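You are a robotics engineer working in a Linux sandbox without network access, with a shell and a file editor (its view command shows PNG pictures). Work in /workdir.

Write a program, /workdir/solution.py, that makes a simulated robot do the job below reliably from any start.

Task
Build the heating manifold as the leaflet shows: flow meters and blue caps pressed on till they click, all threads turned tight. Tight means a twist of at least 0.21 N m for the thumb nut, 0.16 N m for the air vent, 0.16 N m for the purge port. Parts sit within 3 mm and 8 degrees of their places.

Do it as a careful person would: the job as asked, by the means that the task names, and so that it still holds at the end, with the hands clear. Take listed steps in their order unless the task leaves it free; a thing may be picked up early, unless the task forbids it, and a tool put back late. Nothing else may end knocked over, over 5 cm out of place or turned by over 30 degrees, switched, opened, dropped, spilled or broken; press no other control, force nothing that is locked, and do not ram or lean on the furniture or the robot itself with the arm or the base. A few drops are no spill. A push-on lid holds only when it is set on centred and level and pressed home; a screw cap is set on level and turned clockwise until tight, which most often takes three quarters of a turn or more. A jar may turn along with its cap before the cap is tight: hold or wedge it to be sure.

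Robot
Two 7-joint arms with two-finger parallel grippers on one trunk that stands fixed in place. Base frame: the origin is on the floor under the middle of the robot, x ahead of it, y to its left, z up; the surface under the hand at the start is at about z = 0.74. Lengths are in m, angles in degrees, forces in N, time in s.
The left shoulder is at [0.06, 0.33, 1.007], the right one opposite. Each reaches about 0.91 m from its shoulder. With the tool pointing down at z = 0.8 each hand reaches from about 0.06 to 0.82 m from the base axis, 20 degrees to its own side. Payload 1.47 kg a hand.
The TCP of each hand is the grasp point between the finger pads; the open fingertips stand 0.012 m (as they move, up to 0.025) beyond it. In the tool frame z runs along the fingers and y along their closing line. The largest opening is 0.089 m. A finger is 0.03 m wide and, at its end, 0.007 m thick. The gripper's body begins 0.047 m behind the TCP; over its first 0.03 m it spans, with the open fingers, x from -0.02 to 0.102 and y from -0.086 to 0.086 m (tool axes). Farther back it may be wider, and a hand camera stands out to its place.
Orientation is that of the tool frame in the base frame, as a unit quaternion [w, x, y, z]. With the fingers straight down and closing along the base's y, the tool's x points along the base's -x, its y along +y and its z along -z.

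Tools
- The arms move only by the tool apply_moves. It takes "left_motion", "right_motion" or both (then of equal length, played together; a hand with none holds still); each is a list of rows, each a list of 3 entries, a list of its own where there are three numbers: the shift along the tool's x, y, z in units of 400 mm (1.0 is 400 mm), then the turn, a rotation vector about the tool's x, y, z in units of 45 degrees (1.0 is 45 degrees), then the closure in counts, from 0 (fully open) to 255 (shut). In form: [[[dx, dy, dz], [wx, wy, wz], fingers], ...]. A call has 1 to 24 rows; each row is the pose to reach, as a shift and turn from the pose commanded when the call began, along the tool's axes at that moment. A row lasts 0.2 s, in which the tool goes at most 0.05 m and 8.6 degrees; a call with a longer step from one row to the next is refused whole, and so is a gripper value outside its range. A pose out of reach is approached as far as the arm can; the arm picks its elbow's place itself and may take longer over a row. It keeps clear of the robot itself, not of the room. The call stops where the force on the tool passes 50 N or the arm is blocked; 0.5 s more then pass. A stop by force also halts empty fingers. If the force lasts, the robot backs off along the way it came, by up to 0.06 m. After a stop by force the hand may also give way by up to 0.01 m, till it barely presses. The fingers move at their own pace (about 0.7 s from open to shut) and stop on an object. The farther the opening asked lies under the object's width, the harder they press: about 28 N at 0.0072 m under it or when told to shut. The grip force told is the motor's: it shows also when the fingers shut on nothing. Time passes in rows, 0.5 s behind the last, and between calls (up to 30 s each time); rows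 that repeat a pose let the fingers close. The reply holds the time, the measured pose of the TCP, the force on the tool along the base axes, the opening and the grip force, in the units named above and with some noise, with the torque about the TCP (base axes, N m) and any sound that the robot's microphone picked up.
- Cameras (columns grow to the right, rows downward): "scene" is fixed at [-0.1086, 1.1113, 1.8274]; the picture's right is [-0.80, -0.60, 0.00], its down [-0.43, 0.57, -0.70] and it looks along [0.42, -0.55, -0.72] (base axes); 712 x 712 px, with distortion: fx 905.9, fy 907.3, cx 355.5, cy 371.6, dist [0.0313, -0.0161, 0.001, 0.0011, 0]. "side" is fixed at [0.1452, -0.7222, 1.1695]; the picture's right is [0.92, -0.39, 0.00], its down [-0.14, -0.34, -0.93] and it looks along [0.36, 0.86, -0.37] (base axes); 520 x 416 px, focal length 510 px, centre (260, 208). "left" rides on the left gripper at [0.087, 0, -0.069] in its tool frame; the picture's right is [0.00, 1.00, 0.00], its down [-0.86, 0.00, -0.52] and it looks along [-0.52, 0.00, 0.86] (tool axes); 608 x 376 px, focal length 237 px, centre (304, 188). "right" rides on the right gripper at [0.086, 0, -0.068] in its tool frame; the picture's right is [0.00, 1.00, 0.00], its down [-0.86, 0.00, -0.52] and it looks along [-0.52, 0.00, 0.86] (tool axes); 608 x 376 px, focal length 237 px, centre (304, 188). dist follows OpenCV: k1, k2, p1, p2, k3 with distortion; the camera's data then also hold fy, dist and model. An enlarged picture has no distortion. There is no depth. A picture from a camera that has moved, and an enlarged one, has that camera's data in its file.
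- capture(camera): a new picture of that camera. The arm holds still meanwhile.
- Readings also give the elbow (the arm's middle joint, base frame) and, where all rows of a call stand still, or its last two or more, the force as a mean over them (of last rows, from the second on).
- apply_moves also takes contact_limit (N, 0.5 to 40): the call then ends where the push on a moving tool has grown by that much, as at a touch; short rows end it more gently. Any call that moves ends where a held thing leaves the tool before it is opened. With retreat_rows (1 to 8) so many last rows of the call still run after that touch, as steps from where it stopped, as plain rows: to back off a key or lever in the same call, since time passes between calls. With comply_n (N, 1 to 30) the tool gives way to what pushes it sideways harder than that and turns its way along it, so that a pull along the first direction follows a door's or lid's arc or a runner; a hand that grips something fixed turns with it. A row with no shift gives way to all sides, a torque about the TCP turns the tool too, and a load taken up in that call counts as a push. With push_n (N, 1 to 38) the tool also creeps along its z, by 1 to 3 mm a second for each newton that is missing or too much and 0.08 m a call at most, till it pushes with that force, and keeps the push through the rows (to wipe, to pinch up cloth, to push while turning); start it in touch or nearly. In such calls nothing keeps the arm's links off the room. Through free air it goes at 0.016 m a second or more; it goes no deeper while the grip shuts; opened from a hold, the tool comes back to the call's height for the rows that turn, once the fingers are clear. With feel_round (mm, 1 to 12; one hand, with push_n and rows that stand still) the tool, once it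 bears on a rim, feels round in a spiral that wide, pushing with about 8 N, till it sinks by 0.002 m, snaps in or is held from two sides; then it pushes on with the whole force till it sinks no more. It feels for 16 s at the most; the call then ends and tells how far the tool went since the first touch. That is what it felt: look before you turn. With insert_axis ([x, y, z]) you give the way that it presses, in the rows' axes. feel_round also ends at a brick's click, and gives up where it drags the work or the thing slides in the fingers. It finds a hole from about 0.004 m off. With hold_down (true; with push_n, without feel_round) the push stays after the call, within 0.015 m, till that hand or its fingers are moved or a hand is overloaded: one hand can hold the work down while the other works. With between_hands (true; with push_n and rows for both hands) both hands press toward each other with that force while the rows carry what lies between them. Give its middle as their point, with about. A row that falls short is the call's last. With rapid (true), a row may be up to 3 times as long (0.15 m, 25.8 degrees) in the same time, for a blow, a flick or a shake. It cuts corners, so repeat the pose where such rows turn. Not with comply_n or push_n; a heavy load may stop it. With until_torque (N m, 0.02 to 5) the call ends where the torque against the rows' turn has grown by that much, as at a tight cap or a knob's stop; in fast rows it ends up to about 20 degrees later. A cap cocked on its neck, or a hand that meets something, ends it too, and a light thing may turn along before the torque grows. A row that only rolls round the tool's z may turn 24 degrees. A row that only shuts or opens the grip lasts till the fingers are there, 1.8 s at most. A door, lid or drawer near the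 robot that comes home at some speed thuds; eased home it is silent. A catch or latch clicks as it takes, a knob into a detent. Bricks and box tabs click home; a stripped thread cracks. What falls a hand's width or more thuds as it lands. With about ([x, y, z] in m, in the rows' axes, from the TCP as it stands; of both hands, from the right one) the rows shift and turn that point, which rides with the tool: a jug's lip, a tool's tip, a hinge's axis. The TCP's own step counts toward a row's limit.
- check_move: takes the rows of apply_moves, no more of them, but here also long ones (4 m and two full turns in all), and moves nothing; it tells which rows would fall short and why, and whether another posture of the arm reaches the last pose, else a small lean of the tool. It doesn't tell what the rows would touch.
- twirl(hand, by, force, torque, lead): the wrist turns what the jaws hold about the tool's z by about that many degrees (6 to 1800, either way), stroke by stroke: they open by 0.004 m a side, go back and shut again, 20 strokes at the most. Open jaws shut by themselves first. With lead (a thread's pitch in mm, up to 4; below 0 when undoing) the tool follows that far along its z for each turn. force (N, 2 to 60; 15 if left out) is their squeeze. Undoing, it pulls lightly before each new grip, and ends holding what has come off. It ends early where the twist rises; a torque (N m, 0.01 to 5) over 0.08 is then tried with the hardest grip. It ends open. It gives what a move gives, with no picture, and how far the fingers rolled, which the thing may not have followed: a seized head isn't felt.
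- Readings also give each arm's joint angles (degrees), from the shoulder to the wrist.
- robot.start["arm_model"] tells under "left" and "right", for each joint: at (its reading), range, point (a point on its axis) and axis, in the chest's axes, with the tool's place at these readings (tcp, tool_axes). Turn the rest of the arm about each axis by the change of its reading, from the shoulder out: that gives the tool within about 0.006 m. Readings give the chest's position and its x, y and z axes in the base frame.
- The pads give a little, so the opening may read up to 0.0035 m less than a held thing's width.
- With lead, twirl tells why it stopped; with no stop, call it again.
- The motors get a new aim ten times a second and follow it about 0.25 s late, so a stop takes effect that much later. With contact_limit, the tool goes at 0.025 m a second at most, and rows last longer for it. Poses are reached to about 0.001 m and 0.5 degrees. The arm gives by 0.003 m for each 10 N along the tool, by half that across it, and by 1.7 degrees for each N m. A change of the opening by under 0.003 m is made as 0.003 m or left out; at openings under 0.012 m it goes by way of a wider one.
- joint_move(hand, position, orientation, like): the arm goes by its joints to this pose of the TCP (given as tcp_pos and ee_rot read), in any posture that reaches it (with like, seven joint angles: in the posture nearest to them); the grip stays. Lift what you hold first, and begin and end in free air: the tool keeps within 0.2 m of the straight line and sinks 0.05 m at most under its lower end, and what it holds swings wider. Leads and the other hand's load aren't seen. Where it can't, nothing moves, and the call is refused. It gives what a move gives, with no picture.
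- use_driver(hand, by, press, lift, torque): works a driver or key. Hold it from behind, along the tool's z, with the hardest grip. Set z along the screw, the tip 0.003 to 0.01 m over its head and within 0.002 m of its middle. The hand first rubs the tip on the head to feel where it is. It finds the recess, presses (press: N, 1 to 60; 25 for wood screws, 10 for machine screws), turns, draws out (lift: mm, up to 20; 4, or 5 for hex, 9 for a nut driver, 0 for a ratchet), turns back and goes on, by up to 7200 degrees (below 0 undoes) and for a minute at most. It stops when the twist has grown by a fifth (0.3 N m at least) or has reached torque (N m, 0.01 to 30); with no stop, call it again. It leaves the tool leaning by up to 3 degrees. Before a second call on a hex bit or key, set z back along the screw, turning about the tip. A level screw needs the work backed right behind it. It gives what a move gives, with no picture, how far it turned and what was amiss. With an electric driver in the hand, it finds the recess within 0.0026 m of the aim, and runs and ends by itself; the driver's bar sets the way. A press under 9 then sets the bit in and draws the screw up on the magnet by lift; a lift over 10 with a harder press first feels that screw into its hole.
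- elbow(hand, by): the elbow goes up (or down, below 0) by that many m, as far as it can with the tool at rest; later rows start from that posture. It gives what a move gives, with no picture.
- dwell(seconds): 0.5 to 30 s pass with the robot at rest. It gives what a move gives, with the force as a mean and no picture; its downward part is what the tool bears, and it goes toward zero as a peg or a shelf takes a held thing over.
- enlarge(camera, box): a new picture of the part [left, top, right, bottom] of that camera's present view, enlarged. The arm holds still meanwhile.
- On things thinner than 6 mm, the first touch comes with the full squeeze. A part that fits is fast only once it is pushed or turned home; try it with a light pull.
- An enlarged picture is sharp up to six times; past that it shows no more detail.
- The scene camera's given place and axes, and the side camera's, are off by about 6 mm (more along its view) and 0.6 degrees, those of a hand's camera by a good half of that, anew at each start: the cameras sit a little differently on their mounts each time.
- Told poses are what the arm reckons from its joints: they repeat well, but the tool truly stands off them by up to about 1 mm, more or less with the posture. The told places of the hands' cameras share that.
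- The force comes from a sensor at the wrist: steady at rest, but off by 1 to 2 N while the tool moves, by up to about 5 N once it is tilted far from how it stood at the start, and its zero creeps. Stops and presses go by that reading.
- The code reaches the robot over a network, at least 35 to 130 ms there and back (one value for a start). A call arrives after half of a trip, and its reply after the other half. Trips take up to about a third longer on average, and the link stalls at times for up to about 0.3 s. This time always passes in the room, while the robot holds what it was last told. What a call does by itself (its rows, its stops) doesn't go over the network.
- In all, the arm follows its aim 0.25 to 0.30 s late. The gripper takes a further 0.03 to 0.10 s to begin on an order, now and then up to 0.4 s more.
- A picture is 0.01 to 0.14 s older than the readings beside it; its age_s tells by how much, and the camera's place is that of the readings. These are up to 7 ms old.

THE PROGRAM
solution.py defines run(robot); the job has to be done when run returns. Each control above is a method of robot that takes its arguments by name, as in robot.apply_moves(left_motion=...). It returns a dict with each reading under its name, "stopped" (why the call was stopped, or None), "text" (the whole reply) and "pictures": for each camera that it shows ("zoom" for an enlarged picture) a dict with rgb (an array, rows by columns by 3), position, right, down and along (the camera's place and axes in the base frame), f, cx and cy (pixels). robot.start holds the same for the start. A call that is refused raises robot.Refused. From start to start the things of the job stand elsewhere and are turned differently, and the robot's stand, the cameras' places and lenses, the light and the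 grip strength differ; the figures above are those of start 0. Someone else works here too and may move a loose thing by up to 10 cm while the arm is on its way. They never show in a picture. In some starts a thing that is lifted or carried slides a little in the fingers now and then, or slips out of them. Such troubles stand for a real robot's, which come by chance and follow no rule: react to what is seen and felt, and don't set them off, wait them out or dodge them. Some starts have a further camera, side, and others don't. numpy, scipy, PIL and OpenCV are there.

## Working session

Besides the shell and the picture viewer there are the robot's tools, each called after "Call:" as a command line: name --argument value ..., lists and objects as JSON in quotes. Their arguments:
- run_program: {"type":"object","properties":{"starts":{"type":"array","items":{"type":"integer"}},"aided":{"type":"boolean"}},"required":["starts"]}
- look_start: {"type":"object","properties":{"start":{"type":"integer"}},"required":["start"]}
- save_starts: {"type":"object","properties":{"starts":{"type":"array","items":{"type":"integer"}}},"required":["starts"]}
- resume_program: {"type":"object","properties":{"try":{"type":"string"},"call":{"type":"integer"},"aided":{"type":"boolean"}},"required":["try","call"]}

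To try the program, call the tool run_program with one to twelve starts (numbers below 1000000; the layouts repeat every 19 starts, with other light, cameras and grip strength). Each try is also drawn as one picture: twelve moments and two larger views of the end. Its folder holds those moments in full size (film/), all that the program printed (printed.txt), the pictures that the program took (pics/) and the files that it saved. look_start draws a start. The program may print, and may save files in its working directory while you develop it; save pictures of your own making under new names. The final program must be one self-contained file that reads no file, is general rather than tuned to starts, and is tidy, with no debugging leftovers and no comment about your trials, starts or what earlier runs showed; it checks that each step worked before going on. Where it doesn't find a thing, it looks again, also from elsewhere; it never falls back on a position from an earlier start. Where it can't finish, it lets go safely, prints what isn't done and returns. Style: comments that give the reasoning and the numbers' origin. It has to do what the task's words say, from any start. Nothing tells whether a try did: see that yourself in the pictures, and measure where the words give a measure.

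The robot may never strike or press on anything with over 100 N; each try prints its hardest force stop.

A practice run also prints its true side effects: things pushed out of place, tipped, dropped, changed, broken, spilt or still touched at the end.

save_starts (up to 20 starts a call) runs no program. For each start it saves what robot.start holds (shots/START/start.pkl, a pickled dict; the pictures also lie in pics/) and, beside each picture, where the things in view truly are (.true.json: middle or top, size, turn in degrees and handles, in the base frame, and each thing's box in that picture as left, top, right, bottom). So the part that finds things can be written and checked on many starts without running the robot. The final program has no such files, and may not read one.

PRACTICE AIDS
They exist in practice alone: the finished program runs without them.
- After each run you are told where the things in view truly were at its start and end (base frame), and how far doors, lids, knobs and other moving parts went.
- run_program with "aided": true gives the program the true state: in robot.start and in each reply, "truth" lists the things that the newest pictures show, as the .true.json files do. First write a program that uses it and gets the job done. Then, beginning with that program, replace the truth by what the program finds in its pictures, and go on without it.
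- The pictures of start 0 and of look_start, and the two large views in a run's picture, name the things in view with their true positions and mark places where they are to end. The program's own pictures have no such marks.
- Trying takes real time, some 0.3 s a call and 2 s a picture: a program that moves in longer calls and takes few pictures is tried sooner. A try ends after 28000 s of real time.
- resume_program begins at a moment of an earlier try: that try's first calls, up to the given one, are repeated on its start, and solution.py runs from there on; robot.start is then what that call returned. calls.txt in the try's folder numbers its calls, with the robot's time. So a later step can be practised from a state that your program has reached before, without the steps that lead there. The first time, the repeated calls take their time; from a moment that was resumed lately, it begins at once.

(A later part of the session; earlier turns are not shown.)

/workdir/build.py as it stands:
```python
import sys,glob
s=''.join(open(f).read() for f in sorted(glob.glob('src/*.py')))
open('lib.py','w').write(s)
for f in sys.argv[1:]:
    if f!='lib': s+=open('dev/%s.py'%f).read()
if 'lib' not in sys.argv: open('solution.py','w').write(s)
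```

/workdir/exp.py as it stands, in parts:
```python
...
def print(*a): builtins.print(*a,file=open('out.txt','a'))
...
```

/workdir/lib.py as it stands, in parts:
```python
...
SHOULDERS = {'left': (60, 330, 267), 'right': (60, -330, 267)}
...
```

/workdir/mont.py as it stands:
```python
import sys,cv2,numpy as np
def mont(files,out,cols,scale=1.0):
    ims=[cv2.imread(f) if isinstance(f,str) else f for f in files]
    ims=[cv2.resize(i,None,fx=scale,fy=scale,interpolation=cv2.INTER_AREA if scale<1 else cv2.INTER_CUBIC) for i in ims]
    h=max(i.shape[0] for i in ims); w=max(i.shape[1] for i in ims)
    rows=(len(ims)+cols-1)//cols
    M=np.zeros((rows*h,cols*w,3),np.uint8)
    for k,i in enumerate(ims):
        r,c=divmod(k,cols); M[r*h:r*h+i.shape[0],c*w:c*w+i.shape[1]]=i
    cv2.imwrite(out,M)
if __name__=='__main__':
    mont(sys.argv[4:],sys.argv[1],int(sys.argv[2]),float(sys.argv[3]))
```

```bash
cd /workdir && grep -h " twirl " runs/02[679]_*/out.txt runs/03[34]_*/out.txt | awk '{$1="";$4="";$5=""; print}' | sort | uniq -c | sort -rn | cut -c1-200; grep -h "NOT HOME" runs/02[679]_*/out.txt runs/03[34]_*/out.txt; grep -h -m3 -A0 "twirl" runs/034_start2003/out.txt
cat > t47.py <<'EOF'
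from off import *
rows=[]
for f in glob.glob('runs/03[34]_*/n*.pkl')+glob.glob('runs/02[679]_*/n*.pkl'):
    d=pickle.load(open(f,'rb'))
    if d['tag'] in('look','examine','inspect','rests'):
        T=d['tool']; o=np.array(SHOULDERS['left' if d['side']=='right' else 'right'])
        fl=T[:3,3]-247*T[:3,2]; rows.append((round(norm((fl-o)[:2])),f[5:-4],d['tag'],d['side'],T[:3,3].round(),fl.round()))
rows.sort(key=lambda r:r[0]); print(len(rows))
for r in rows[:26]: print(*r)
EOF
python3 t47.py
```

```text
    120  twirl nut   None
     35  twirl nut   the twist at the wrist rose to the torque asked for
     12  twirl vent   the twist at the wrist rose to the torque asked for
     12  twirl vent   None
     12  twirl port   the twist at the wrist rose to the torque asked for
     12  twirl port   None
      1  twirl nut   the grip shut on nothing
252 NOT HOME nut
274 NOT HOME nut
294 NOT HOME nut
314 NOT HOME nut
334 NOT HOME nut
354 NOT HOME nut
374 NOT HOME nut
394 NOT HOME nut
414 NOT HOME nut
434 NOT HOME nut
454 NOT HOME nut
1248 NOT HOME cap
307 twirl nut 4.89 900.00 None
309 twirl nut 1.09 1800.00 None
311 twirl nut 0.29 2173.00 the twist at the wrist rose to the torque asked for
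1340
101 033_start1/n043 examine right [187. 170. 408.] [ 81. 232. 622.]
110 029_start40/n088 examine right [288. 295. 381.] [165. 297. 595.]
120 027_start7/n022 examine right [229. 166. 374.] [122. 227. 588.]
145 034_start2028/n229 examine right [184. 251. 413.] [180. 250. 660.]
162 033_start43/n088 examine right [324. 357. 197.] [219. 296. 411.]
172 034_start2028/n135 look right [263. 160.  73.] [ 88. 160. 247.]
173 034_start2028/n152 look right [320. 348.  99.] [196. 224. 274.]
174 027_start1/n106 look right [235. 330.  71.] [234. 331. 318.]
174 027_start1/n072 look right [234. 330.  73.] [234. 331. 320.]
175 034_start2003/n031 examine right [254. 316. 120.] [212. 243. 352.]
176 027_start1/n055 look right [237. 329.  70.] [236. 330. 317.]
176 027_start1/n089 look right [236. 331.  71.] [236. 331. 318.]
178 034_start2028/n143 look right [322. 342. 104.] [199. 220. 280.]
179 033_start1/n040 examine right [240. 329. 125.] [239. 330. 372.]
179 034_start2028/n115 look right [267. 153. 108.] [ 94. 154. 284.]
180 034_start2028/n161 look right [320. 349.  74.] [221. 249. 276.]
180 026_start3/n038 look right [264. 152.  96.] [ 92. 152. 274.]
184 034_start1/n043 look right [245. 327.  71.] [244. 327. 318.]
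185 026_start1/n020 look right [244. 327.  72.] [245. 326. 319.]
187 027_start1/n158 look right [236. 330.  74.] [236. 266. 312.]
188 026_start31/n056 look right [410. 261.  73.] [235. 262. 247.]
190 033_start43/n199 look right [412. 260.  73.] [236. 260. 247.]
191 027_start7/n034 look right [250. 351.  72.] [250. 350. 318.]
192 034_start2028/n047 examine right [285. 346. 118.] [243. 273. 351.]
192 026_start31/n047 look right [412. 260.  73.] [238. 259. 248.]
192 026_start7/n028 look right [251. 352.  71.] [251. 351. 318.]
```

```bash
cd /workdir && ls && wc -l src/*.py && cat build.py && cat src/a_base.py src/b_shapes.py
```

```text
S.pkl
base.py
build.py
cal.pkl
cal0.npy
casts.npy
col.pkl
dev
e1.py
e10.py
e11.py
e12.py
e13.py
e14.py
e15.py
e2.py
e3.py
e4.py
e5.py
e6.py
e7.py
e8.py
e9.py
ed.py
exp.py
fit0.py
found.pkl
lg.sh
lib.py
mont.py
off.py
pics
plot.py
runs
shots
show.py
solution.py
src
start0
sv.py
sv2.py
t1.py
t10.py
t11.py
t12.py
t13.py
t14.py
t15.py
t16.py
t17.py
t18.py
t19.py
t2.py
t20.py
t21.py
t22.py
t23.py
t24.py
t25.py
t26.py
t3.py
t30.py
t31.py
t32.py
t33.py
t34.py
t35.py
t36.py
t37.py
t38.py
t39.py
t4.py
t40.py
t41.py
t42.py
t43.py
t44.py
t45.py
t46.py
t47.py
t5.py
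t6.py
t7.py
t8.py
t9.py
top.py
tr.sh
v
x3.npy
    86 src/a_base.py
   198 src/b_shapes.py
   238 src/c_fit.py
   267 src/c_search.py
   199 src/d_hand.py
   307 src/e_plan.py
   195 src/f_bench.py
   452 src/g_work.py
  1942 total
import sys,glob
s=''.join(open(f).read() for f in sorted(glob.glob('src/*.py')))
open('lib.py','w').write(s)
for f in sys.argv[1:]:
    if f!='lib': s+=open('dev/%s.py'%f).read()
if 'lib' not in sys.argv: open('solution.py','w').write(s)
"""Builds the heating manifold that the leaflet shows.

Lengths are in mm, angles in degrees and forces in N.  The world frame is the
base frame with z counted from the table top.  A pose is a 4 x 4 matrix.
"""
from collections import Counter
from contextlib import suppress
from copy import copy
from functools import cache, cached_property
from itertools import chain, cycle, product
from typing import NamedTuple

import cv2
import numpy as np
from numpy.linalg import inv, norm
from scipy import ndimage
from scipy.spatial import ConvexHull
from scipy.spatial.transform import Rotation

TABLE = np.array([0.0, 0.0, 740.0])     # the world's origin in the base frame (task text)
UP = np.array([0.0, 0.0, 1.0])


class Trouble(Exception):
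    """A step did not go as planned; the caller looks again and tries anew."""


# ------------------------------------------------------------------ geometry

def pose(at=(0, 0, 0), rotation=np.eye(3)):
    result = np.eye(4)
    result[:3, :3], result[:3, 3] = rotation, at
    return result


def turn(x=0, y=0, z=0):
    """The pose that turns by this rotation vector."""
    return pose(rotation=Rotation.from_rotvec([x, y, z], degrees=True).as_matrix())


def shift(x=0, y=0, z=0):
    return pose((x, y, z))


def carry(frame, points):
    """Points given in a frame, expressed in that frame's parent."""
    return np.asarray(points) @ frame[:3, :3].T + frame[:3, 3]


def rotation_vector(frame):
    return Rotation.from_matrix(frame[:3, :3]).as_rotvec(degrees=True)


def heading(vector):
    return np.degrees(np.arctan2(vector[1], vector[0]))


def angle_between(a, b):
    return np.degrees(np.arctan2(norm(np.cross(a, b)), np.dot(a, b)))


def wrap(angle):
    return (angle + 180) % 360 - 180


def swing(a, b):
    """The shortest turn that takes direction a to direction b, as a rotation vector."""
    axis = np.cross(a, b)
    return axis / (norm(axis) + 1e-12) * angle_between(a, b)


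def tool_pose(at, yaw, tilt=0):
    """Fingers down, the camera behind them as seen along yaw; tilt raises the camera."""
    return shift(*at) @ turn(z=yaw) @ turn(y=tilt + 180)


def backed_off(tool, by):
    """The pose drawn back as nearly straight up as the fingers can go without scraping what is between them."""
    way = UP - tool[2, 1] * tool[:3, 1]
    return shift(*by * way / norm(way)) @ tool


def lean_and_yaw(tool):
    """Splits a tool's orientation into its lean from straight down and its yaw."""
    lean = swing(-UP, tool[:3, 2])
    return lean, heading(-(turn(*-lean) @ tool)[:3, 0])


# -------------------------------------------------------------------- shapes
# Every thing is a few convex solids.  Their sizes were measured in close pictures.

MATERIALS = ('table', 'brass', 'steel', 'red', 'blue', 'black', 'sheet', 'wood', 'paper', 'hole', 'unsure')


class Solid:
    def __init__(self, material, corners):
        self.material, self.corners = MATERIALS.index(material), np.array(corners, float)
        planes = ConvexHull(self.corners).equations
        self.planes = planes[np.unique(planes.round(3), axis=0, return_index=True)[1]]
        self.middle = (self.corners.min(0) + self.corners.max(0)) / 2
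        self.radius = norm(self.corners - self.middle, axis=1).max()


def box(material, xs, ys, zs, at=np.eye(4)):
    return Solid(material, carry(at, [(x, y, z) for x in xs for y in ys for z in zs]))


def lathe(material, *profile, sides=24, at=np.eye(4)):
    """A solid of revolution from (radius, height) pairs; with six sides, a flat faces x."""
    angles = (np.arange(sides) + 0.5) * 2 * np.pi / sides
    return Solid(material, carry(at, [(r * np.cos(a), r * np.sin(a), z) for r, z in profile for a in angles]))


def rod(material, radius, low, high, **options):
    return lathe(material, (radius, low), (radius, high), **options)


def hole(radius, height, at=np.eye(4)):
    """A hole shows as a dark disc on the face that it opens in."""
    return rod('hole', radius, height - 0.05, height + 0.05, at=at)


def cast(origin, rays, things):
    """For each ray: how far along it the first solid is, which one that is, and its material."""
    reach = np.full(len(rays), np.inf)
    struck, material = np.full(len(rays), None), np.zeros(len(rays), int)
    squares = (rays ** 2).sum(1)
    for thing in things:
        start, local = carry(inv(thing.pose), origin), rays @ thing.pose[:3, :3]
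        for solid in thing.kind.solids:
            gap = solid.middle - start
            near = np.flatnonzero(gap @ gap - (local @ gap) ** 2 / squares < solid.radius ** 2)
            if not len(near):
                continue
            rate = local[near] @ solid.planes[:, :3].T + 1e-12
            meet = -(solid.planes[:, :3] @ start + solid.planes[:, 3]) / rate
            enter = np.where(rate < 0, meet, -np.inf).max(1)
            first = (enter > 0) & (enter < np.where(rate > 0, meet, np.inf).min(1)) & (enter < reach[near])
            near = near[first]
            reach[near], struck[near], material[near] = enter[first], solid, solid.material
    return reach, struck, material


def grid(xs, ys):
    return np.stack(np.meshgrid(xs, ys, indexing='ij'), -1).reshape(-1, 2)


class Kind:
    """What all things of one name share.

    Round parts have their foot at the origin and their axis along z; long ones lie along y.
    rests gives the ways that it can rest on the table as turns about y, the usual one first.
    """

    def __init__(self, name, solids, count=1, long=False, rests=(0,)):
        self.name, self.solids, self.count, self.long = name, solids, count, long
        self.corners = np.vstack([solid.corners for solid in solids])
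        self.low, self.high = self.corners.min(0), self.corners.max(0)
        self.middle = np.array([0, 0, (self.low[2] + self.high[2]) / 2])
        self.radius = norm(self.corners - self.middle, axis=1).max()
        self.rolls, self.rests = rests, [self.tipped(angle) for angle in rests]

    def tipped(self, roll, pitch=0, height=0):
        """The pose with the middle over the origin, turned about y and x, and the lowest point at a height."""
        turned = turn(x=pitch) @ turn(y=roll) @ shift(*-self.middle)
        return shift(z=height - carry(turned, self.corners)[:, 2].min()) @ turned


def lies(at):
    """Whether a thing at this pose is on its side."""
    return abs(at[2, 2]) < 0.7


class Thing:
    def __init__(self, kind, at):
        self.kind, self.pose = kind, at
        self.perched = False        # it happens to rest or lean on another thing
        self.host = None            # the thing that it was put in or on
        self.step = None            # the step of the leaflet that it has completed
        self.doubts = 0             # how often it was not there when a hand came for it
        self.moves = 0              # how often it has been put down on its way

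    @property
    def middle(self):
        return carry(self.pose, self.kind.middle)

    @property
    def axis(self):
        return self.pose[:3, 2]

    @property
    def corners(self):
        return carry(self.pose, self.kind.corners)

    def surface(self, spacing, side=UP):
        """Points of its upper or lower surface in a square grid, with their materials."""
        low, high = self.corners.min(0), self.corners.max(0)
        spots = grid(*(np.arange(low[i] + (high[i] - low[i]) % spacing / 2, high[i], spacing) for i in (0, 1)))
        eye = self.middle + side * 1e5
        rays = np.c_[spots, np.zeros(len(spots))] - eye
        reach, _, material = cast(eye, rays, [self])
        seen = np.isfinite(reach)
        return eye + rays[seen] * reach[seen, None], material[seen]


PORTS = (80, 30, -20, -78)      # along a bar from its middle, from the coloured end on
PORT_TOP = 30                   # over the bar's axis
BAR_SIDEWAYS, BAR_HEIGHT, STUD_OUT, STUD_TOP = 42.3, 32, 122.7, 74      # on the plate
BLOCK_HOLES, BLOCK_TOP = (-90, -30, 30, 90), 18.5


def bar_solids(colour, outward):
    along = turn(x=-90) @ turn(z=90)
    solids = [Solid('steel', [(x * s, y, z * t) for x, z in ((16, 13.5), (15.3, 15.3), (13.5, 16))
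                              for y in (-133, 133) for s in (-1, 1) for t in (-1, 1)]),
              box(colour, (-16.3, 16.3), (-107, 107), (-11, 11)),
              rod('brass', 20.8, 133, 147, sides=6, at=along), rod('brass', 20.8, -147, -133, sides=6, at=along),
              lathe(colour, (15, 147), (15, 164), (13, 166), at=along)]
    for y in PORTS:
        solids += [rod('brass', 14.8, 16, 20, at=shift(y=y)), rod('brass', 10.3, 20, PORT_TOP, at=shift(y=y)),
                   hole(7.1, PORT_TOP, shift(y=y))]
    for y in PORTS[:3]:
        outlet = shift(y=y) @ turn(y=90 * outward)
        solids += [rod('brass', 9.3, 16, 23, sides=6, at=outlet), rod(colour, 8, 23, 35, at=outlet)]
    return solids


def plate_solids():
    solids = [box('sheet', (-75, 75), (-150, 150), (0, 4.5))]
    for end in (shift(y=STUD_OUT), shift(y=-STUD_OUT)):
        solids += [box('steel', (-70, 70), (-10, 10), (4.5, 16), end), rod('steel', 3.8, 16, STUD_TOP, at=end)]
        solids += [box(colour, (side * inner, side * (inner + 5.9)), (-9, 9), (16, 33), end)
                   for colour, side in (('red', -1), ('blue', 1)) for inner in (18.8, 60)]
    return solids


PLATE = Kind('back plate', plate_solids(), long=True)
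BLOCK = Kind('wooden block', [box('wood', (-25, 25), (-120, 120), (0, BLOCK_TOP))]
             + [hole(6.9, BLOCK_TOP, shift(y=y)) for y in BLOCK_HOLES], 2, long=True)
LEAFLET = Kind('leaflet', [box('paper', (0, 2), (-210, 210), (0, 297), turn(y=30)),
                           box('unsure', (6, 230), (-210, 210), (0, 2))], long=True)
SUPPLY = Kind('supply bar', bar_solids('red', -1), long=True, rests=range(0, 360, 60))
RETURN = Kind('return bar', bar_solids('blue', 1), long=True, rests=range(0, 360, 60))
STRAP = Kind('clamp strap', [box('steel', (-10, 10), (-60, 60), (0, 10)), hole(5.5, 10), hole(5.5, 0)],
             2, long=True, rests=(0, 90))
NUT = Kind('thumb nut', [rod('brass', 9, 0, 4), rod('brass', 14.7, 4, 14), hole(4.5, 14), hole(5, 0)],
           2, rests=(0, 90, 180))
METER = Kind('flow meter', [lathe('brass', (5, 0), (6, 1), (6, 12)), rod('brass', 11.8, 12, 20, sides=6),
                            rod('steel', 7.5, 20, 55), rod('black', 7.5, 55, 58)], 3, rests=(94, 0, 180))
RING = Kind('lock ring', [rod('red', 12.7, 0, 12), rod('unsure', 8.2, -0.1, 12.1)], 3, rests=(0, 90))
INSERT = Kind('valve insert', [lathe('brass', (5, 0), (6, 1), (6, 12)), lathe('brass', (9.4, 12), (9.4, 22), (8.4, 23)),
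                               rod('steel', 2.5, 23, 28)], 3, rests=(0, 90, 74))
CAP = Kind('valve cap', [lathe('blue', (15, 0), (15, 29), (13, 31)), hole(11, 0)], 3, rests=(0, 90, 180))
PURGE = Kind('purge port', [rod('brass', 5.6, 0, 10), rod('steel', 9, 10, 19), rod('steel', 15, 19, 33, sides=6),
                            rod('black', 13, 33, 48)], rests=(90, 0, 180))
VENT = Kind('air vent', [rod('brass', 5.7, 0, 10), rod('brass', 11, 10, 16, sides=6),
                         lathe('brass', (12, 16), (15, 19), (15, 54), (13, 56)), rod('red', 5, 56, 64)],
            rests=(90, 0))
MOUNT = Kind('arm mount', [rod('unsure', 75, 0, 380)])
BARS = (SUPPLY, RETURN)
LARGE = (PLATE, LEAFLET, *BARS, BLOCK)
KINDS = (*LARGE, STRAP, VENT, METER, PURGE, CAP, NUT, RING, INSERT)


def tongue(half_width, ys, zs, radius):
    """A plate with rounded corners, as the fingers are made of."""
    arc = np.linspace(0, np.pi / 2, 5)
    return Solid('black', [(side * (half_width - radius + radius * np.cos(a)), y, z)
                           for a in arc for side in (-1, 1) for y in ys
                           for z in (zs[1] - radius + radius * np.sin(a), zs[0] + radius - radius * np.sin(a))])


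# A finger, from the middle of its pad's face at the height of its tip: pad, plate, rib and linkage.
FINGER = Kind('finger', [tongue(14.89, (0, 2.13), (-39.6, -1.59), 4.07), tongue(15.39, (2.13, 6.96), (-40, 0), 4.18),
                         tongue(7.37, (6, 13.93), (-50, -7.39), 7.36), box('unsure', (-17, 17), (1, 50), (-80, -37))])


def fingertip(opening):
    """How far the tips stand beyond the TCP: they swing on links 55 mm long."""
    return 12 + np.sqrt(55 ** 2 - (opening / 2 - 8.98) ** 2) - 42.04


def fingers(tool, opening):
    return [Thing(FINGER, tool @ turn(z=side) @ shift(0, opening / 2, fingertip(opening))) for side in (0, 180)]
```

```bash
cd /workdir && cat src/c_fit.py src/c_search.py
```

```text
# ------------------------------------------------------------------ pictures

# How each material shows, measured against the table's colour in the same picture: the mean and
# spread of log(red / green), log(blue / green) and log brightness.  Metal has shade and glare.
COLOURS = (
    ('table', (-0.005, 0.005, 0.0), (0.014, 0.022, 0.11)),
    ('table', (0.005, -0.005, -0.3), (0.016, 0.028, 0.17)),
    ('wood', (0.095, -0.05, 0.0), (0.028, 0.04, 0.13)),
    ('wood', (0.16, -0.16, -0.5), (0.035, 0.05, 0.3)),
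    ('brass', (0.2, -0.62, -0.6), (0.055, 0.18, 0.25)),
    ('brass', (0.07, -0.39, -0.12), (0.06, 0.15, 0.2)),
    ('brass', (-0.1, 0.02, 0.27), (0.035, 0.15, 0.11)),
    ('steel', (-0.115, 0.25, 0.28), (0.027, 0.04, 0.12)),
    ('steel', (-0.08, 0.18, -0.2), (0.035, 0.055, 0.3)),
    ('sheet', (-0.105, 0.245, -0.52), (0.018, 0.028, 0.16)),
    ('red', (0.75, 0.05, -1.0), (0.25, 0.1, 0.35)),
    ('blue', (-0.39, 0.72, -0.72), (0.14, 0.13, 0.33)),
    ('black', (-0.06, 0.17, -1.15), (0.045, 0.08, 0.35)),
    ('hole', (0.13, -0.25, -0.9), (0.11, 0.28, 0.43)),
    ('paper', (-0.085, 0.18, 0.09), (0.035, 0.04, 0.26)))
CLIPPED = 240


def tint(colours):
    logs = np.log(np.asarray(colours, np.float32) + 10)     # the 10 calms the grain of dark pixels
    return np.stack([logs[..., 0] - logs[..., 1], logs[..., 2] - logs[..., 1], logs[..., 1]], -1)


def table_tint(views):
    """The table's colour in a camera's pictures: the commonest one in front of the robot."""
    spots = plan([(250, -300), (650, 700)], 8)
    colours = np.vstack([look_down(view, [view.image], spots, 0)[0].reshape(-1, 3) for view in views])
    colours = colours[colours.min(1) > 0]
    tints = near = tint(colours)
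    for width in (0.2, 0.1, 0.06):
        chosen = norm((tints - np.median(near, 0)) * (1, 1, 0.2), axis=1) < width
        near = tints[chosen]
    unclipped = colours[chosen, 0] <= max(CLIPPED, np.percentile(colours[chosen, 0], 5))
    return np.r_[np.median(near[unclipped, 0]), np.median(near[:, 1:], 0)]


class View:
    """A picture from a hand's camera, with how the hand stood."""

    def __init__(self, picture, hand):
        self.image = cv2.GaussianBlur(np.asarray(picture['rgb'], np.float32), (0, 0), 0.9)
        self.size = np.array(self.image.shape[1::-1])
        self.focal = picture['f']
        self.centre = np.array([picture['cx'], picture['cy']]) - 0.5    # told from the pixel's corner
        self.hand, self.tool, self.opening = hand, hand.pose, hand.opening

    @property
    def camera(self):
        return self.tool @ self.hand.mount

    @property
    def fingers(self):
        return fingers(self.tool, self.opening)

    def project(self, points):
        """Pixels and depths of points."""
        local = carry(inv(self.camera), points)
        depth = np.maximum(local[..., 2], 1.0)
        return local[..., :2] / depth[..., None] * self.focal + self.centre, depth

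    def inside(self, pixels, margin=0):
        return ((pixels >= margin) & (pixels <= self.size - 1 - margin)).all(-1)

    def cover(self, things, margin=0):
        """For each material, the pixels that solids of it cover, hidden or not."""
        masks = np.zeros((len(MATERIALS), *self.image.shape[:2]), np.uint8)
        for thing in things:
            for solid in thing.kind.solids:
                pixels, depth = self.project(carry(thing.pose, solid.corners))
                if depth.min() > 5:
                    hull = cv2.convexHull(pixels.astype(np.int32))
                    cv2.fillConvexPoly(masks[solid.material], hull, 1)
                    cv2.polylines(masks[solid.material], [hull], True, 1, int(2 * margin * self.focal / depth.mean()) + 1)
        return masks

    @cached_property
    def likeness(self):
        """For each material, whether each pixel could show it (0 to 1): within 20 to 1 of the likeliest."""
        tints, clipped = tint(self.image) - np.float32(self.hand.table_tint), self.image > CLIPPED
        some = tints[::4, ::4]
        table = (norm(some[..., :2], axis=2) < 0.04) | (clipped[::4, ::4, 0] & (abs(some[..., 1]) < 0.03))
        if table.mean() > 0.05:
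            tints[..., 2] -= np.median(some[table, 2])      # each picture is exposed anew
        # Where a channel is clipped, a tint may truly be higher or lower than it shows.
        higher, lower = clipped[..., [0, 2, 1]], clipped[..., [1, 1, 1]] & (True, True, False)
        logs = np.full((len(MATERIALS), *tints.shape[:2]), -99, np.float32)
        for material, mean, spread in COLOURS:
            gaps = (tints - np.float32(mean)) / np.float32(spread)
            squares = (gaps ** 2 * ~np.where(gaps < 0, higher, lower)).sum(2)
            index = MATERIALS.index(material)
            logs[index] = np.maximum(logs[index], -6.5 * np.log1p(squares / 10) - np.log(spread).sum())
        likeness = 1 / (1 + np.exp(np.minimum(logs.max(0) - logs - 3, 30)))
        hole, paper = MATERIALS.index('hole'), MATERIALS.index('paper')
        likeness[hole] = np.maximum(likeness[hole], 0.5)                        # it may show what is under it
        likeness[paper] = np.maximum(likeness[paper], 0.5 * (1 - likeness[0]))  # it is printed in all colours
        return likeness

    def cast(self, pixels, things):
        camera = self.camera
        rays = np.c_[(pixels - self.centre) / self.focal, np.ones(len(pixels))] @ camera[:3, :3].T
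        return cast(camera[:3, 3], rays, things)

    def outline(self, things, others):
        """Points along the things' visible edges between materials, their normals in the picture,
        and which of them border on the table."""
        points, normals, owners = [], [], []
        for thing in things:
            for solid in thing.kind.solids:
                if MATERIALS[solid.material] == 'unsure':
                    continue
                corners = carry(thing.pose, solid.corners)
                pixels, depth = self.project(corners)
                if depth.min() < 20 or (pixels.max(0) < 0).any() or (pixels.min(0) > self.size).any():
                    continue
                hull = cv2.convexHull(pixels.astype(np.float32), returnPoints=False)[:, 0]
                after = np.roll(hull, -1)
                sides = pixels[after] - pixels[hull]
                lengths = norm(sides, axis=1) + 1e-9
                ends = np.cumsum(lengths)
                marks = np.arange(1, ends[-1], np.clip(ends[-1] / 40, 2, 6))
                side = np.searchsorted(ends, marks)
                left = ((ends[side] - marks) / lengths[side])[:, None]
                points.append(corners[hull[side]] * left + corners[after[side]] * (1 - left))
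                normals.append((sides[:, ::-1] * [1, -1] / lengths[:, None])[side])
                owners += [solid] * len(marks)
        if not owners:
            return [], [], []
        points, normals, owners = np.vstack(points), np.vstack(normals), np.array(owners)
        pixels, depth = self.project(points)
        keep = self.inside(pixels, 4)
        points, normals, owners, pixels, depth = (a[keep] for a in (points, normals, owners, pixels, depth))
        _, struck, within = self.cast(pixels - 0.7 * normals, things + others)
        behind, _, without = self.cast(pixels + 1.5 * normals, things + others)
        keep = (struck == owners) & (behind > depth - 0.7) & (within != without) & (without != MATERIALS.index('unsure'))
        return points[keep], normals[keep], without[keep] == 0

    def edges(self, pixels, normals, bordering, width):
        """Offsets along each normal, and how much of an edge lies at each (0 to 1).

        A change of colour counts more than one of brightness, which shadows also make.
        Where the table should begin, a line without its colour behind it is likely print.
        """
        offsets = np.arange(-width - 2, width + 2.01, 0.5)
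        spots = (pixels[:, None] + offsets[:, None] * normals[:, None]).astype(np.float32)
        colours = cv2.remap(self.image, spots, None, cv2.INTER_CUBIC, borderMode=cv2.BORDER_REPLICATE)
        change, hue = colours[:, 2:] - colours[:, :-2], colours[:, 1:-1] + 10
        brighter = (change * hue).sum(2) / norm(hue, axis=2)
        step = np.sqrt(brighter ** 2 + 6 * np.maximum((change ** 2).sum(2) - brighter ** 2, 0))
        before, here, after = step[:, :-2], step[:, 1:-1], step[:, 2:]
        peak = (here >= before) & (here > after)
        between = 0.25 * (before - after) / np.where(peak, before - 2 * here + after, np.inf)
        strength = peak * here ** 2 / (here ** 2 + 10 ** 2)
        if self.hand.table_tint is not None and bordering.any():
            table = cv2.remap(self.likeness[0], spots[bordering], None, cv2.INTER_LINEAR, borderMode=cv2.BORDER_REPLICATE)
            strength[bordering] *= 0.2 + 0.8 * ndimage.maximum_filter1d(table, 9, origin=-4)[:, 2:-2]
        return offsets[2:-2] + between, strength


def align(sights, frame, freedom, scales, worth):
    """The rigid motion that lays outlines best on the pictures' edges.

    sights(motion) lists, for each picture, (view, the moved things, things that may hide them).
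    The motion is about frame's origin; freedom is how far it likely goes along and about
    frame's axes.  Each outline point is drawn to the edges within a scale (mm) of it, from
    coarse to fine.  The points of one picture err alike, so together they count as only
    worth points.  Also returns the share of the outline that found an edge.
    """
    stiffness = 1 / (np.array(freedom, float) ** 2 + 1e-8)
    total, support = np.zeros(6), 0.0
    motion = np.eye(4)
    for scale in scales:
        found = []
        for view, things, others in sights(motion):
            points, normals, bordering = view.outline(things, others)
            if len(points) < 5:
                continue
            pixels, depth = view.project(points)
            density = view.focal / depth
            blur = np.maximum(scale * density, 0.7)
            offsets, strength = view.edges(pixels, normals, bordering, np.ceil(min(2.5 * blur.max(), 80)))
            slope = -((pixels - view.centre) * normals).sum(1) / view.focal
            push = (np.c_[normals, slope] * density[:, None]) @ view.camera[:3, :3].T @ frame[:3, :3]
            arm = carry(inv(frame), points) - total[:3]
            found.append((np.c_[push, np.radians(np.cross(arm, push))], offsets, strength, blur,
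                          np.maximum(0.3 * density, 0.7) * np.sqrt(max(len(points) / worth, 1))))
        if not found:
            return motion, 0.0
        step = np.zeros(6)
        for _ in range(12):
            matrix, pull, trusts = np.diag(stiffness), -stiffness * total, []
            for rates, offsets, strength, blur, noise in found:
                weights = strength * np.exp(-0.5 * ((offsets - (rates @ step)[:, None]) / blur[:, None]) ** 2)
                sums = weights.sum(1)
                trusts.append(sums / (sums + 0.15))
                weighted = rates * (trusts[-1] / noise ** 2)[:, None]
                matrix = matrix + weighted.T @ rates
                pull = pull + weighted.T @ ((weights * offsets).sum(1) / (sums + 1e-9))
            step = np.linalg.solve(matrix, pull)
        total, support = total + step, np.concatenate(trusts).mean()
        motion = frame @ shift(*total[:3]) @ turn(*total[3:]) @ inv(frame)
    return motion, support


def fit(things, views, others, freedom, scales, frame=None):
    """Moves the things, as one body, to where the views show them; returns the support."""
    def sights(motion):
        moved = [Thing(thing.kind, motion @ thing.pose) for thing in things]
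        return [(view, moved, list(others) + view.fingers) for view in views]

    motion, support = align(sights, shift(*things[0].middle) if frame is None else frame, freedom, scales, 15)
    for thing in things:
        thing.pose = motion @ thing.pose
    return support


def calibrate(hand, views):
    """Corrects the camera's place on the hand so that the fingers stand where they show.

    It is told to within a few mm and some tenths of a degree (task text).
    """
    for view in views:
        view.tool = np.eye(4)

    def sights(motion):
        return [(view, [Thing(FINGER, motion @ finger.pose) for finger in view.fingers], []) for view in views]

    motion, support = align(sights, hand.mount, (3, 3, 4, 0.3, 0.3, 0.3), (4, 3, 2, 1, 0.5, 0.3), np.inf)
    # Seen from four sides, a part shows that the fingers alone give a camera that is 0.75 mm
    # too near the tool's axis and is pitched 0.1 degrees short.
    hand.mount = shift(0.75, 0, 25) @ turn(y=0.1) @ shift(z=-25) @ inv(motion) @ hand.mount
    return support


# ------------------------------------------------------------ finding things

def look_down(view, images, spots, height):
    """The values of the view's images at these spots of a level plane; zero outside the picture."""
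    pixels, _ = view.project(np.concatenate([spots, np.full((*spots.shape[:2], 1), height)], 2))
    return [cv2.remap(image, np.clip(pixels, -9, 9999).astype(np.float32), None, cv2.INTER_LINEAR) for image in images]


def plan(area, cell):
    """The spots of a grid over an area, which is given by its lowest and highest x and y."""
    return np.stack(np.meshgrid(*(np.arange(*ends, cell) for ends in np.transpose(area)), indexing='ij'), -1)


def find_table(views):
    """The area of the table top, from the rows and columns in which its colour shows.

    The floor has that colour too, so the near end is put where the robot's own stand ends.
    """
    spots = plan([(400, -900), (1100, 1200)], 5)
    bare = sum(look_down(view, [(view.likeness[0] - 0.5) * ~view.cover(view.fingers, 2).any(0)], spots, 0)[0]
               for view in views) > 0.1
    columns = np.flatnonzero(bare[:80].mean(0) > 0.75)
    rows = np.flatnonzero(bare[:, columns].mean(1) > 0.5)
    return np.array([(180, spots[0, columns[0], 1]), spots[rows[-1], columns[-1]]], float) + [(0, 10), (-35, -10)]


def unexplained(view, known):
    """For each pixel, how far the known things leave it open (0 to 1)."""
    masks = view.cover(known, 1.5)
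    explained = (masks * view.likeness).max(0)
    printed = masks[[MATERIALS.index('paper'), MATERIALS.index('unsure')]].any(0)
    return cv2.erode(1 - explained, np.ones((2, 2))) * ~(printed | view.cover(view.fingers, 1).any(0))


def template(kind, rest, cell):
    """80 points of a resting thing's upper surface and 30 of the table round it, with their materials."""
    thing = Thing(kind, rest)
    points, materials = thing.surface(cell)
    # Rare materials count for more, since they tell which way round a thing is.
    weights = np.bincount(materials)[materials] ** -0.5 * (materials != MATERIALS.index('unsure'))
    chosen = np.searchsorted(np.cumsum(weights), (np.arange(80) + 0.5) / 80 * weights.sum())
    rim = (thing.corners[:, None, :2] + 2 * cell * np.array([(1, 0), (0, 1), (-1, 0), (0, -1)])).reshape(-1, 2)
    rim = rim[ConvexHull(rim).vertices]
    rim = np.vstack([rim, rim[0]])
    along = np.r_[0, np.cumsum(norm(np.diff(rim, axis=0), axis=1))]
    marks = np.arange(30) / 30 * along[-1]
    rim = np.c_[np.interp(marks, along, rim[:, 0]), np.interp(marks, along, rim[:, 1]), np.zeros(30)]
    return np.vstack([points[chosen], rim]), np.r_[materials[chosen], np.zeros(30, int)]


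def suspects(kind, rests, views, openness, area, least=0.2):
    """The poses at which the kind's templates match the colours that the views show, the best first."""
    cell = float(np.clip(kind.radius / 25, 2.5, 6))
    spots, found = plan(area + [(0, 0), (100 * (kind is LEAFLET), 0)], cell), []     # it hides the table's end

    @cache
    def layer(material, height):
        votes, weights = sum(np.array(look_down(view, [(view.likeness[material] - 0.5) * weight, weight], spots, height))
                             for view, weight in zip(views, openness))
        return 2 * votes / (weights + 0.2)

    for rest in rests:
        points, materials = template(kind, rest, cell)
        keys, layers = np.unique(np.c_[materials, np.round(points[:, 2] / 2 / cell)].astype(int), axis=0, return_inverse=True)
        maps = np.array([layer(material, level * 2 * cell) for material, level in keys], np.float32)
        rows, columns = np.nonzero(ndimage.maximum_filter(maps[1:].max(0), 5) > 0.3)
        border = int(abs(points).max() * 1.5 / cell) + 2
        maps = np.pad(maps, ((0, 0), (border, border), (border, border)))
        strides = np.array(maps.strides) // maps.itemsize
        starts = (rows + border) * strides[1] + columns + border
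        yaws = (np.arange(-45, 46, 3) if kind is LEAFLET else np.arange(0, 360, 6) if kind.long
                else np.arange(0, 360, 15) if abs(rest[2, 2]) < 0.99 else [0])
        scores = np.zeros((len(yaws), len(rows)), np.float32)
        for row, yaw in zip(scores, yaws):
            for offset in np.c_[layers, np.round(carry(turn(z=yaw), points)[:, :2] / cell)].astype(int) @ strides:
                row += maps.ravel()[starts + offset]
        best = scores.max(0) / len(points)
        for _ in range(kind.count + (2 if kind.long else 8)):
            if not (best > least).any():
                break
            peak = best.argmax()
            at = spots[rows[peak], columns[peak]]
            found.append((best[peak], shift(*at) @ turn(z=yaws[scores[:, peak].argmax()]) @ rest))
            best[norm(spots[rows, columns] - at, axis=1) < np.clip(kind.radius, 20, 60)] = -1
    return [Thing(kind, at) for _, at in sorted(found, key=lambda pair: -pair[0])]


def resting(kind, rests, views, openness, area, others):
    """Suspects that rest in these ways, on the table or flat on a long thing."""
    return [perch(guess, others) for guess in suspects(kind, rests, views, openness, area)]


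def leaning(kind, views, openness, area, others):
    """Suspects that are caught on or against other things, up to the ports' height: two for each slant."""
    if kind not in HOLDS:
        return []
    if kind.long:
        pitches = np.degrees(np.arcsin(np.array([0, 14, -14, 30, -30, 50, -50]) / (kind.high - kind.low)[1]))
        ways = product(kind.rolls, pitches, (0, 5, 16, 33, 48))
    else:
        ways = product(np.linspace(0, 180, 9), [0], (0, 6, 13, 20, 30, 40, 48, 55, 62))
    ground, guesses, slants = Ground(others), [], Counter()
    for guess in suspects(kind, [kind.tipped(*way) for way in ways], views, openness, area, 0.05):
        slant = tuple(guess.pose[2, :3].round(2))
        if slants[slant] < 2 and ground.over(guess.surface(5, -UP)[0], 4) < 5:
            guess.perched = True
            guesses.append(guess)
            slants[slant] += 1
    return guesses[:16]


def neighbours(thing, others, gap=150):
    return [other for other in others if other is not thing
            and norm(other.middle - thing.middle) < other.kind.radius + thing.kind.radius + gap]


def agreement(thing, views, others):
    """How well the views' colours bear the thing out (0 to 1), and how much of it they show.

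    It must have its own colours, other ones than the place would have without it, and end
    where it should: 2 to 6 mm outside its outline the surroundings show.
    """
    others = neighbours(thing, others)
    hits, counts, shown = np.zeros(3), np.zeros(3), 0
    for view in views:
        pixels, depth = view.project(thing.corners)
        if depth.min() < 10 or not view.inside(pixels).any():
            continue
        step = max(np.ptp(pixels, axis=0).max() / 50, 1)
        rim = np.ceil(max(6 * view.focal / depth.mean(), 5) / step)
        xs, ys = (np.arange(low, high, step) for low, high in zip(pixels.min(0) - rim * step, pixels.max(0) + rim * step))
        pixels = grid(xs, ys).round()
        reach, _, material = view.cast(pixels, [thing])
        before, _, behind = view.cast(pixels, others + view.fingers)
        apart = ndimage.distance_transform_edt(np.isinf(reach).reshape(len(xs), -1)).ravel()
        on = np.isfinite(reach) & (material != MATERIALS.index('unsure'))
        front = on & (reach < before) & view.inside(pixels)
        around = (apart > rim / 3) & (apart <= rim) & (behind != MATERIALS.index('unsure')) & view.inside(pixels)
        shown += front.sum() / max(on.sum(), 1)
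        for index, (part, expected) in enumerate(((front, material), (around, behind), (front, behind))):
            columns, rows = pixels[part].astype(int).T
            hits[index] += view.likeness[expected[part], rows, columns].sum()
            counts[index] += part.sum()
    own, surroundings, anyway = hits / np.maximum(counts, 1)
    return own * surroundings * min((1 - anyway) / 0.4, 1), shown


def settle(thing, views, others, play=6):
    """Fits a resting thing from at most about play mm off; returns the support.

    One that lies on another thing may also be higher or lower than thought, and slanted.
    """
    views = [view for view in views if view.inside(view.project(thing.corners)[0]).any()]
    scales = [scale for scale in (8, 4, 2, 1, 0.5) if scale <= play * 0.7]
    loose = play * thing.perched
    return fit([thing], views, neighbours(thing, others), (play, play, loose / 2, loose * 1.5, loose * 1.5, play), scales)


def sureness(thing, views, others, play):
    """Fits a resting thing to the views, and returns how well they then bear it out (0 to 1).

    Real things mostly score 0.4 to 0.8, chance likenesses under 0.3.  One with evenly
    spaced holes looks much the same one hole further on, so those places are tried too.
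    """
    def score(at):
        guess = copy(thing)
        guess.pose = at
        support = settle(guess, views, others, play)
        colour, shown = agreement(guess, views, others)
        return colour * support * min(shown / min(0.6, 40 / guess.kind.radius), 1), guess.pose

    others = [other for other in others if other is not thing]
    scores = [score(thing.pose)]
    for pitch in {SUPPLY: (-50, 50), RETURN: (-50, 50), BLOCK: (-60, 60)}.get(thing.kind, ()):
        scores += [pair for pair in [score(scores[0][1] @ shift(y=pitch))] if pair[0] > 0.3]
    best, thing.pose = max(scores, key=lambda pair: pair[0])
    return best * (0.9 if thing.perched else 1)     # with more freedom a wrong pose fits a little better, too


def perch(thing, others):
    """Raises a small thing onto whatever long thing is under its middle."""
    supports = [other for other in others if other.kind.long and other.kind is not LEAFLET]
    drop = cast(thing.middle * (1, 1, 0) + UP * 200, -UP[None], supports)[0][0]
    if np.isfinite(drop) and thing.kind.radius < 100:
        thing.pose, thing.perched = shift(z=200 - drop) @ thing.pose, True
    return thing


def lacking(kind, things):
    return sum(thing.kind is kind for thing in things) < kind.count


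def find(kinds, views, known, area, former=None):
    """Adds to known the things of these kinds that it lacks and the views show, the surest first.

    What is found explains its pixels away, so a further round may bring out more.
    With former, things are known to have been elsewhere and may have tumbled.  Those places
    are tried too, but count for less if a close look has failed to show the thing there.
    """
    kinds = [kind for kind in kinds if lacking(kind, known)]
    openness = [unexplained(view, known) for view in views] if kinds else []
    judged = []
    for kind in kinds:
        earlier = [thing for thing in former or () if thing.kind is kind and not thing.host]
        guesses = resting(kind, kind.rests[:1] if former is None else kind.rests, views, openness, area, known)
        guesses += [] if former is None else leaning(kind, views, openness, area, known)
        for thing in [copy(old) for old in earlier] + guesses:
            if agreement(thing, views, known)[0] > 0.15:
                score = sureness(thing, views, known, 12 if kind.long else 6)
                for old in earlier:
                    if norm(old.middle - thing.middle) < 5:
                        score, thing.doubts = score - 0.12 * old.doubts, old.doubts
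                judged.append((score, thing))
    found = []
    for score, thing in sorted(judged, key=lambda pair: -pair[0]):
        thing.dbg = score
        # Doubtful ones wait for a round in which nothing better is found.
        if (score > (0.35 if found else 0.25) and lacking(thing.kind, known)
                and not any(overlap(thing, other) for other in known)):
            known.append(thing)
            found.append(thing)
        elif not any(overlap(thing, other) for other in known): REJ.append(thing)
    return found + find(kinds, views, known, area, former) if found else []
REJ=[]


def identify(hunches, views, others, spread):
    """The likeliest way that a thing rests near where it seems to be, from close views; and how sure that is.

    Beside or on other things it may also lean at any angle, which views from two sides can tell.
    """
    kind, area = hunches[0].kind, hunches[0].middle[:2] + np.array([[-spread], [spread]])
    openness = [unexplained(view, others) for view in views]
    guesses = resting(kind, kind.rests, views, openness, area, others) + leaning(kind, views, openness, area, others)
    for guess in [copy(guess) for guess in guesses if lies(guess.pose) and not kind.long]:      # end for end
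        across = np.cross(guess.axis, UP) / norm(guess.axis[:2])
        guess.pose = shift(*guess.middle) @ turn(*180 * across) @ shift(*-guess.middle) @ guess.pose
        guesses.append(guess)
    judged = [(sureness(guess, views, others, 6), guess) for guess in guesses + [copy(hunch) for hunch in hunches]
              if agreement(guess, views, others)[0] > 0.15]
    judged = [(score, guess) for score, guess in judged
              if guess.host or not any(overlap(guess, other) for other in others if not other.kind.long)]
    DBG[:] = sorted([(s, round(angle_between(g.axis, UP)), round(heading(g.axis)), g.perched, bool(g.host)) for s, g in judged], reverse=True)[:4]
    return max(judged, key=lambda pair: pair[0], default=(0, hunches[0]))
DBG=[]


def as_one(group):
    """A thing with its riders, as the only one of a kind of its own."""
    solids = [Solid(MATERIALS[solid.material], carry(inv(group[0].pose) @ thing.pose, solid.corners))
              for thing in group for solid in thing.kind.solids]
    return Thing(Kind(group[0].kind.name, solids, long=True), group[0].pose)


def overlap(one, other):
    """Whether two things would take up the same room."""
    for thing, holder in ((one, other), (other, one)):
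        middles = carry(inv(holder.pose) @ thing.pose, [solid.middle for solid in thing.kind.solids])
        if any((middles @ solid.planes[:, :3].T + solid.planes[:, 3]).max(1).min() < 2 for solid in holder.kind.solids):
            return True
    return False


def lies_on(upper, lower):
    return upper.perched and upper is not lower and np.isfinite(cast(upper.middle, -UP[None], [lower])[0][0])
```

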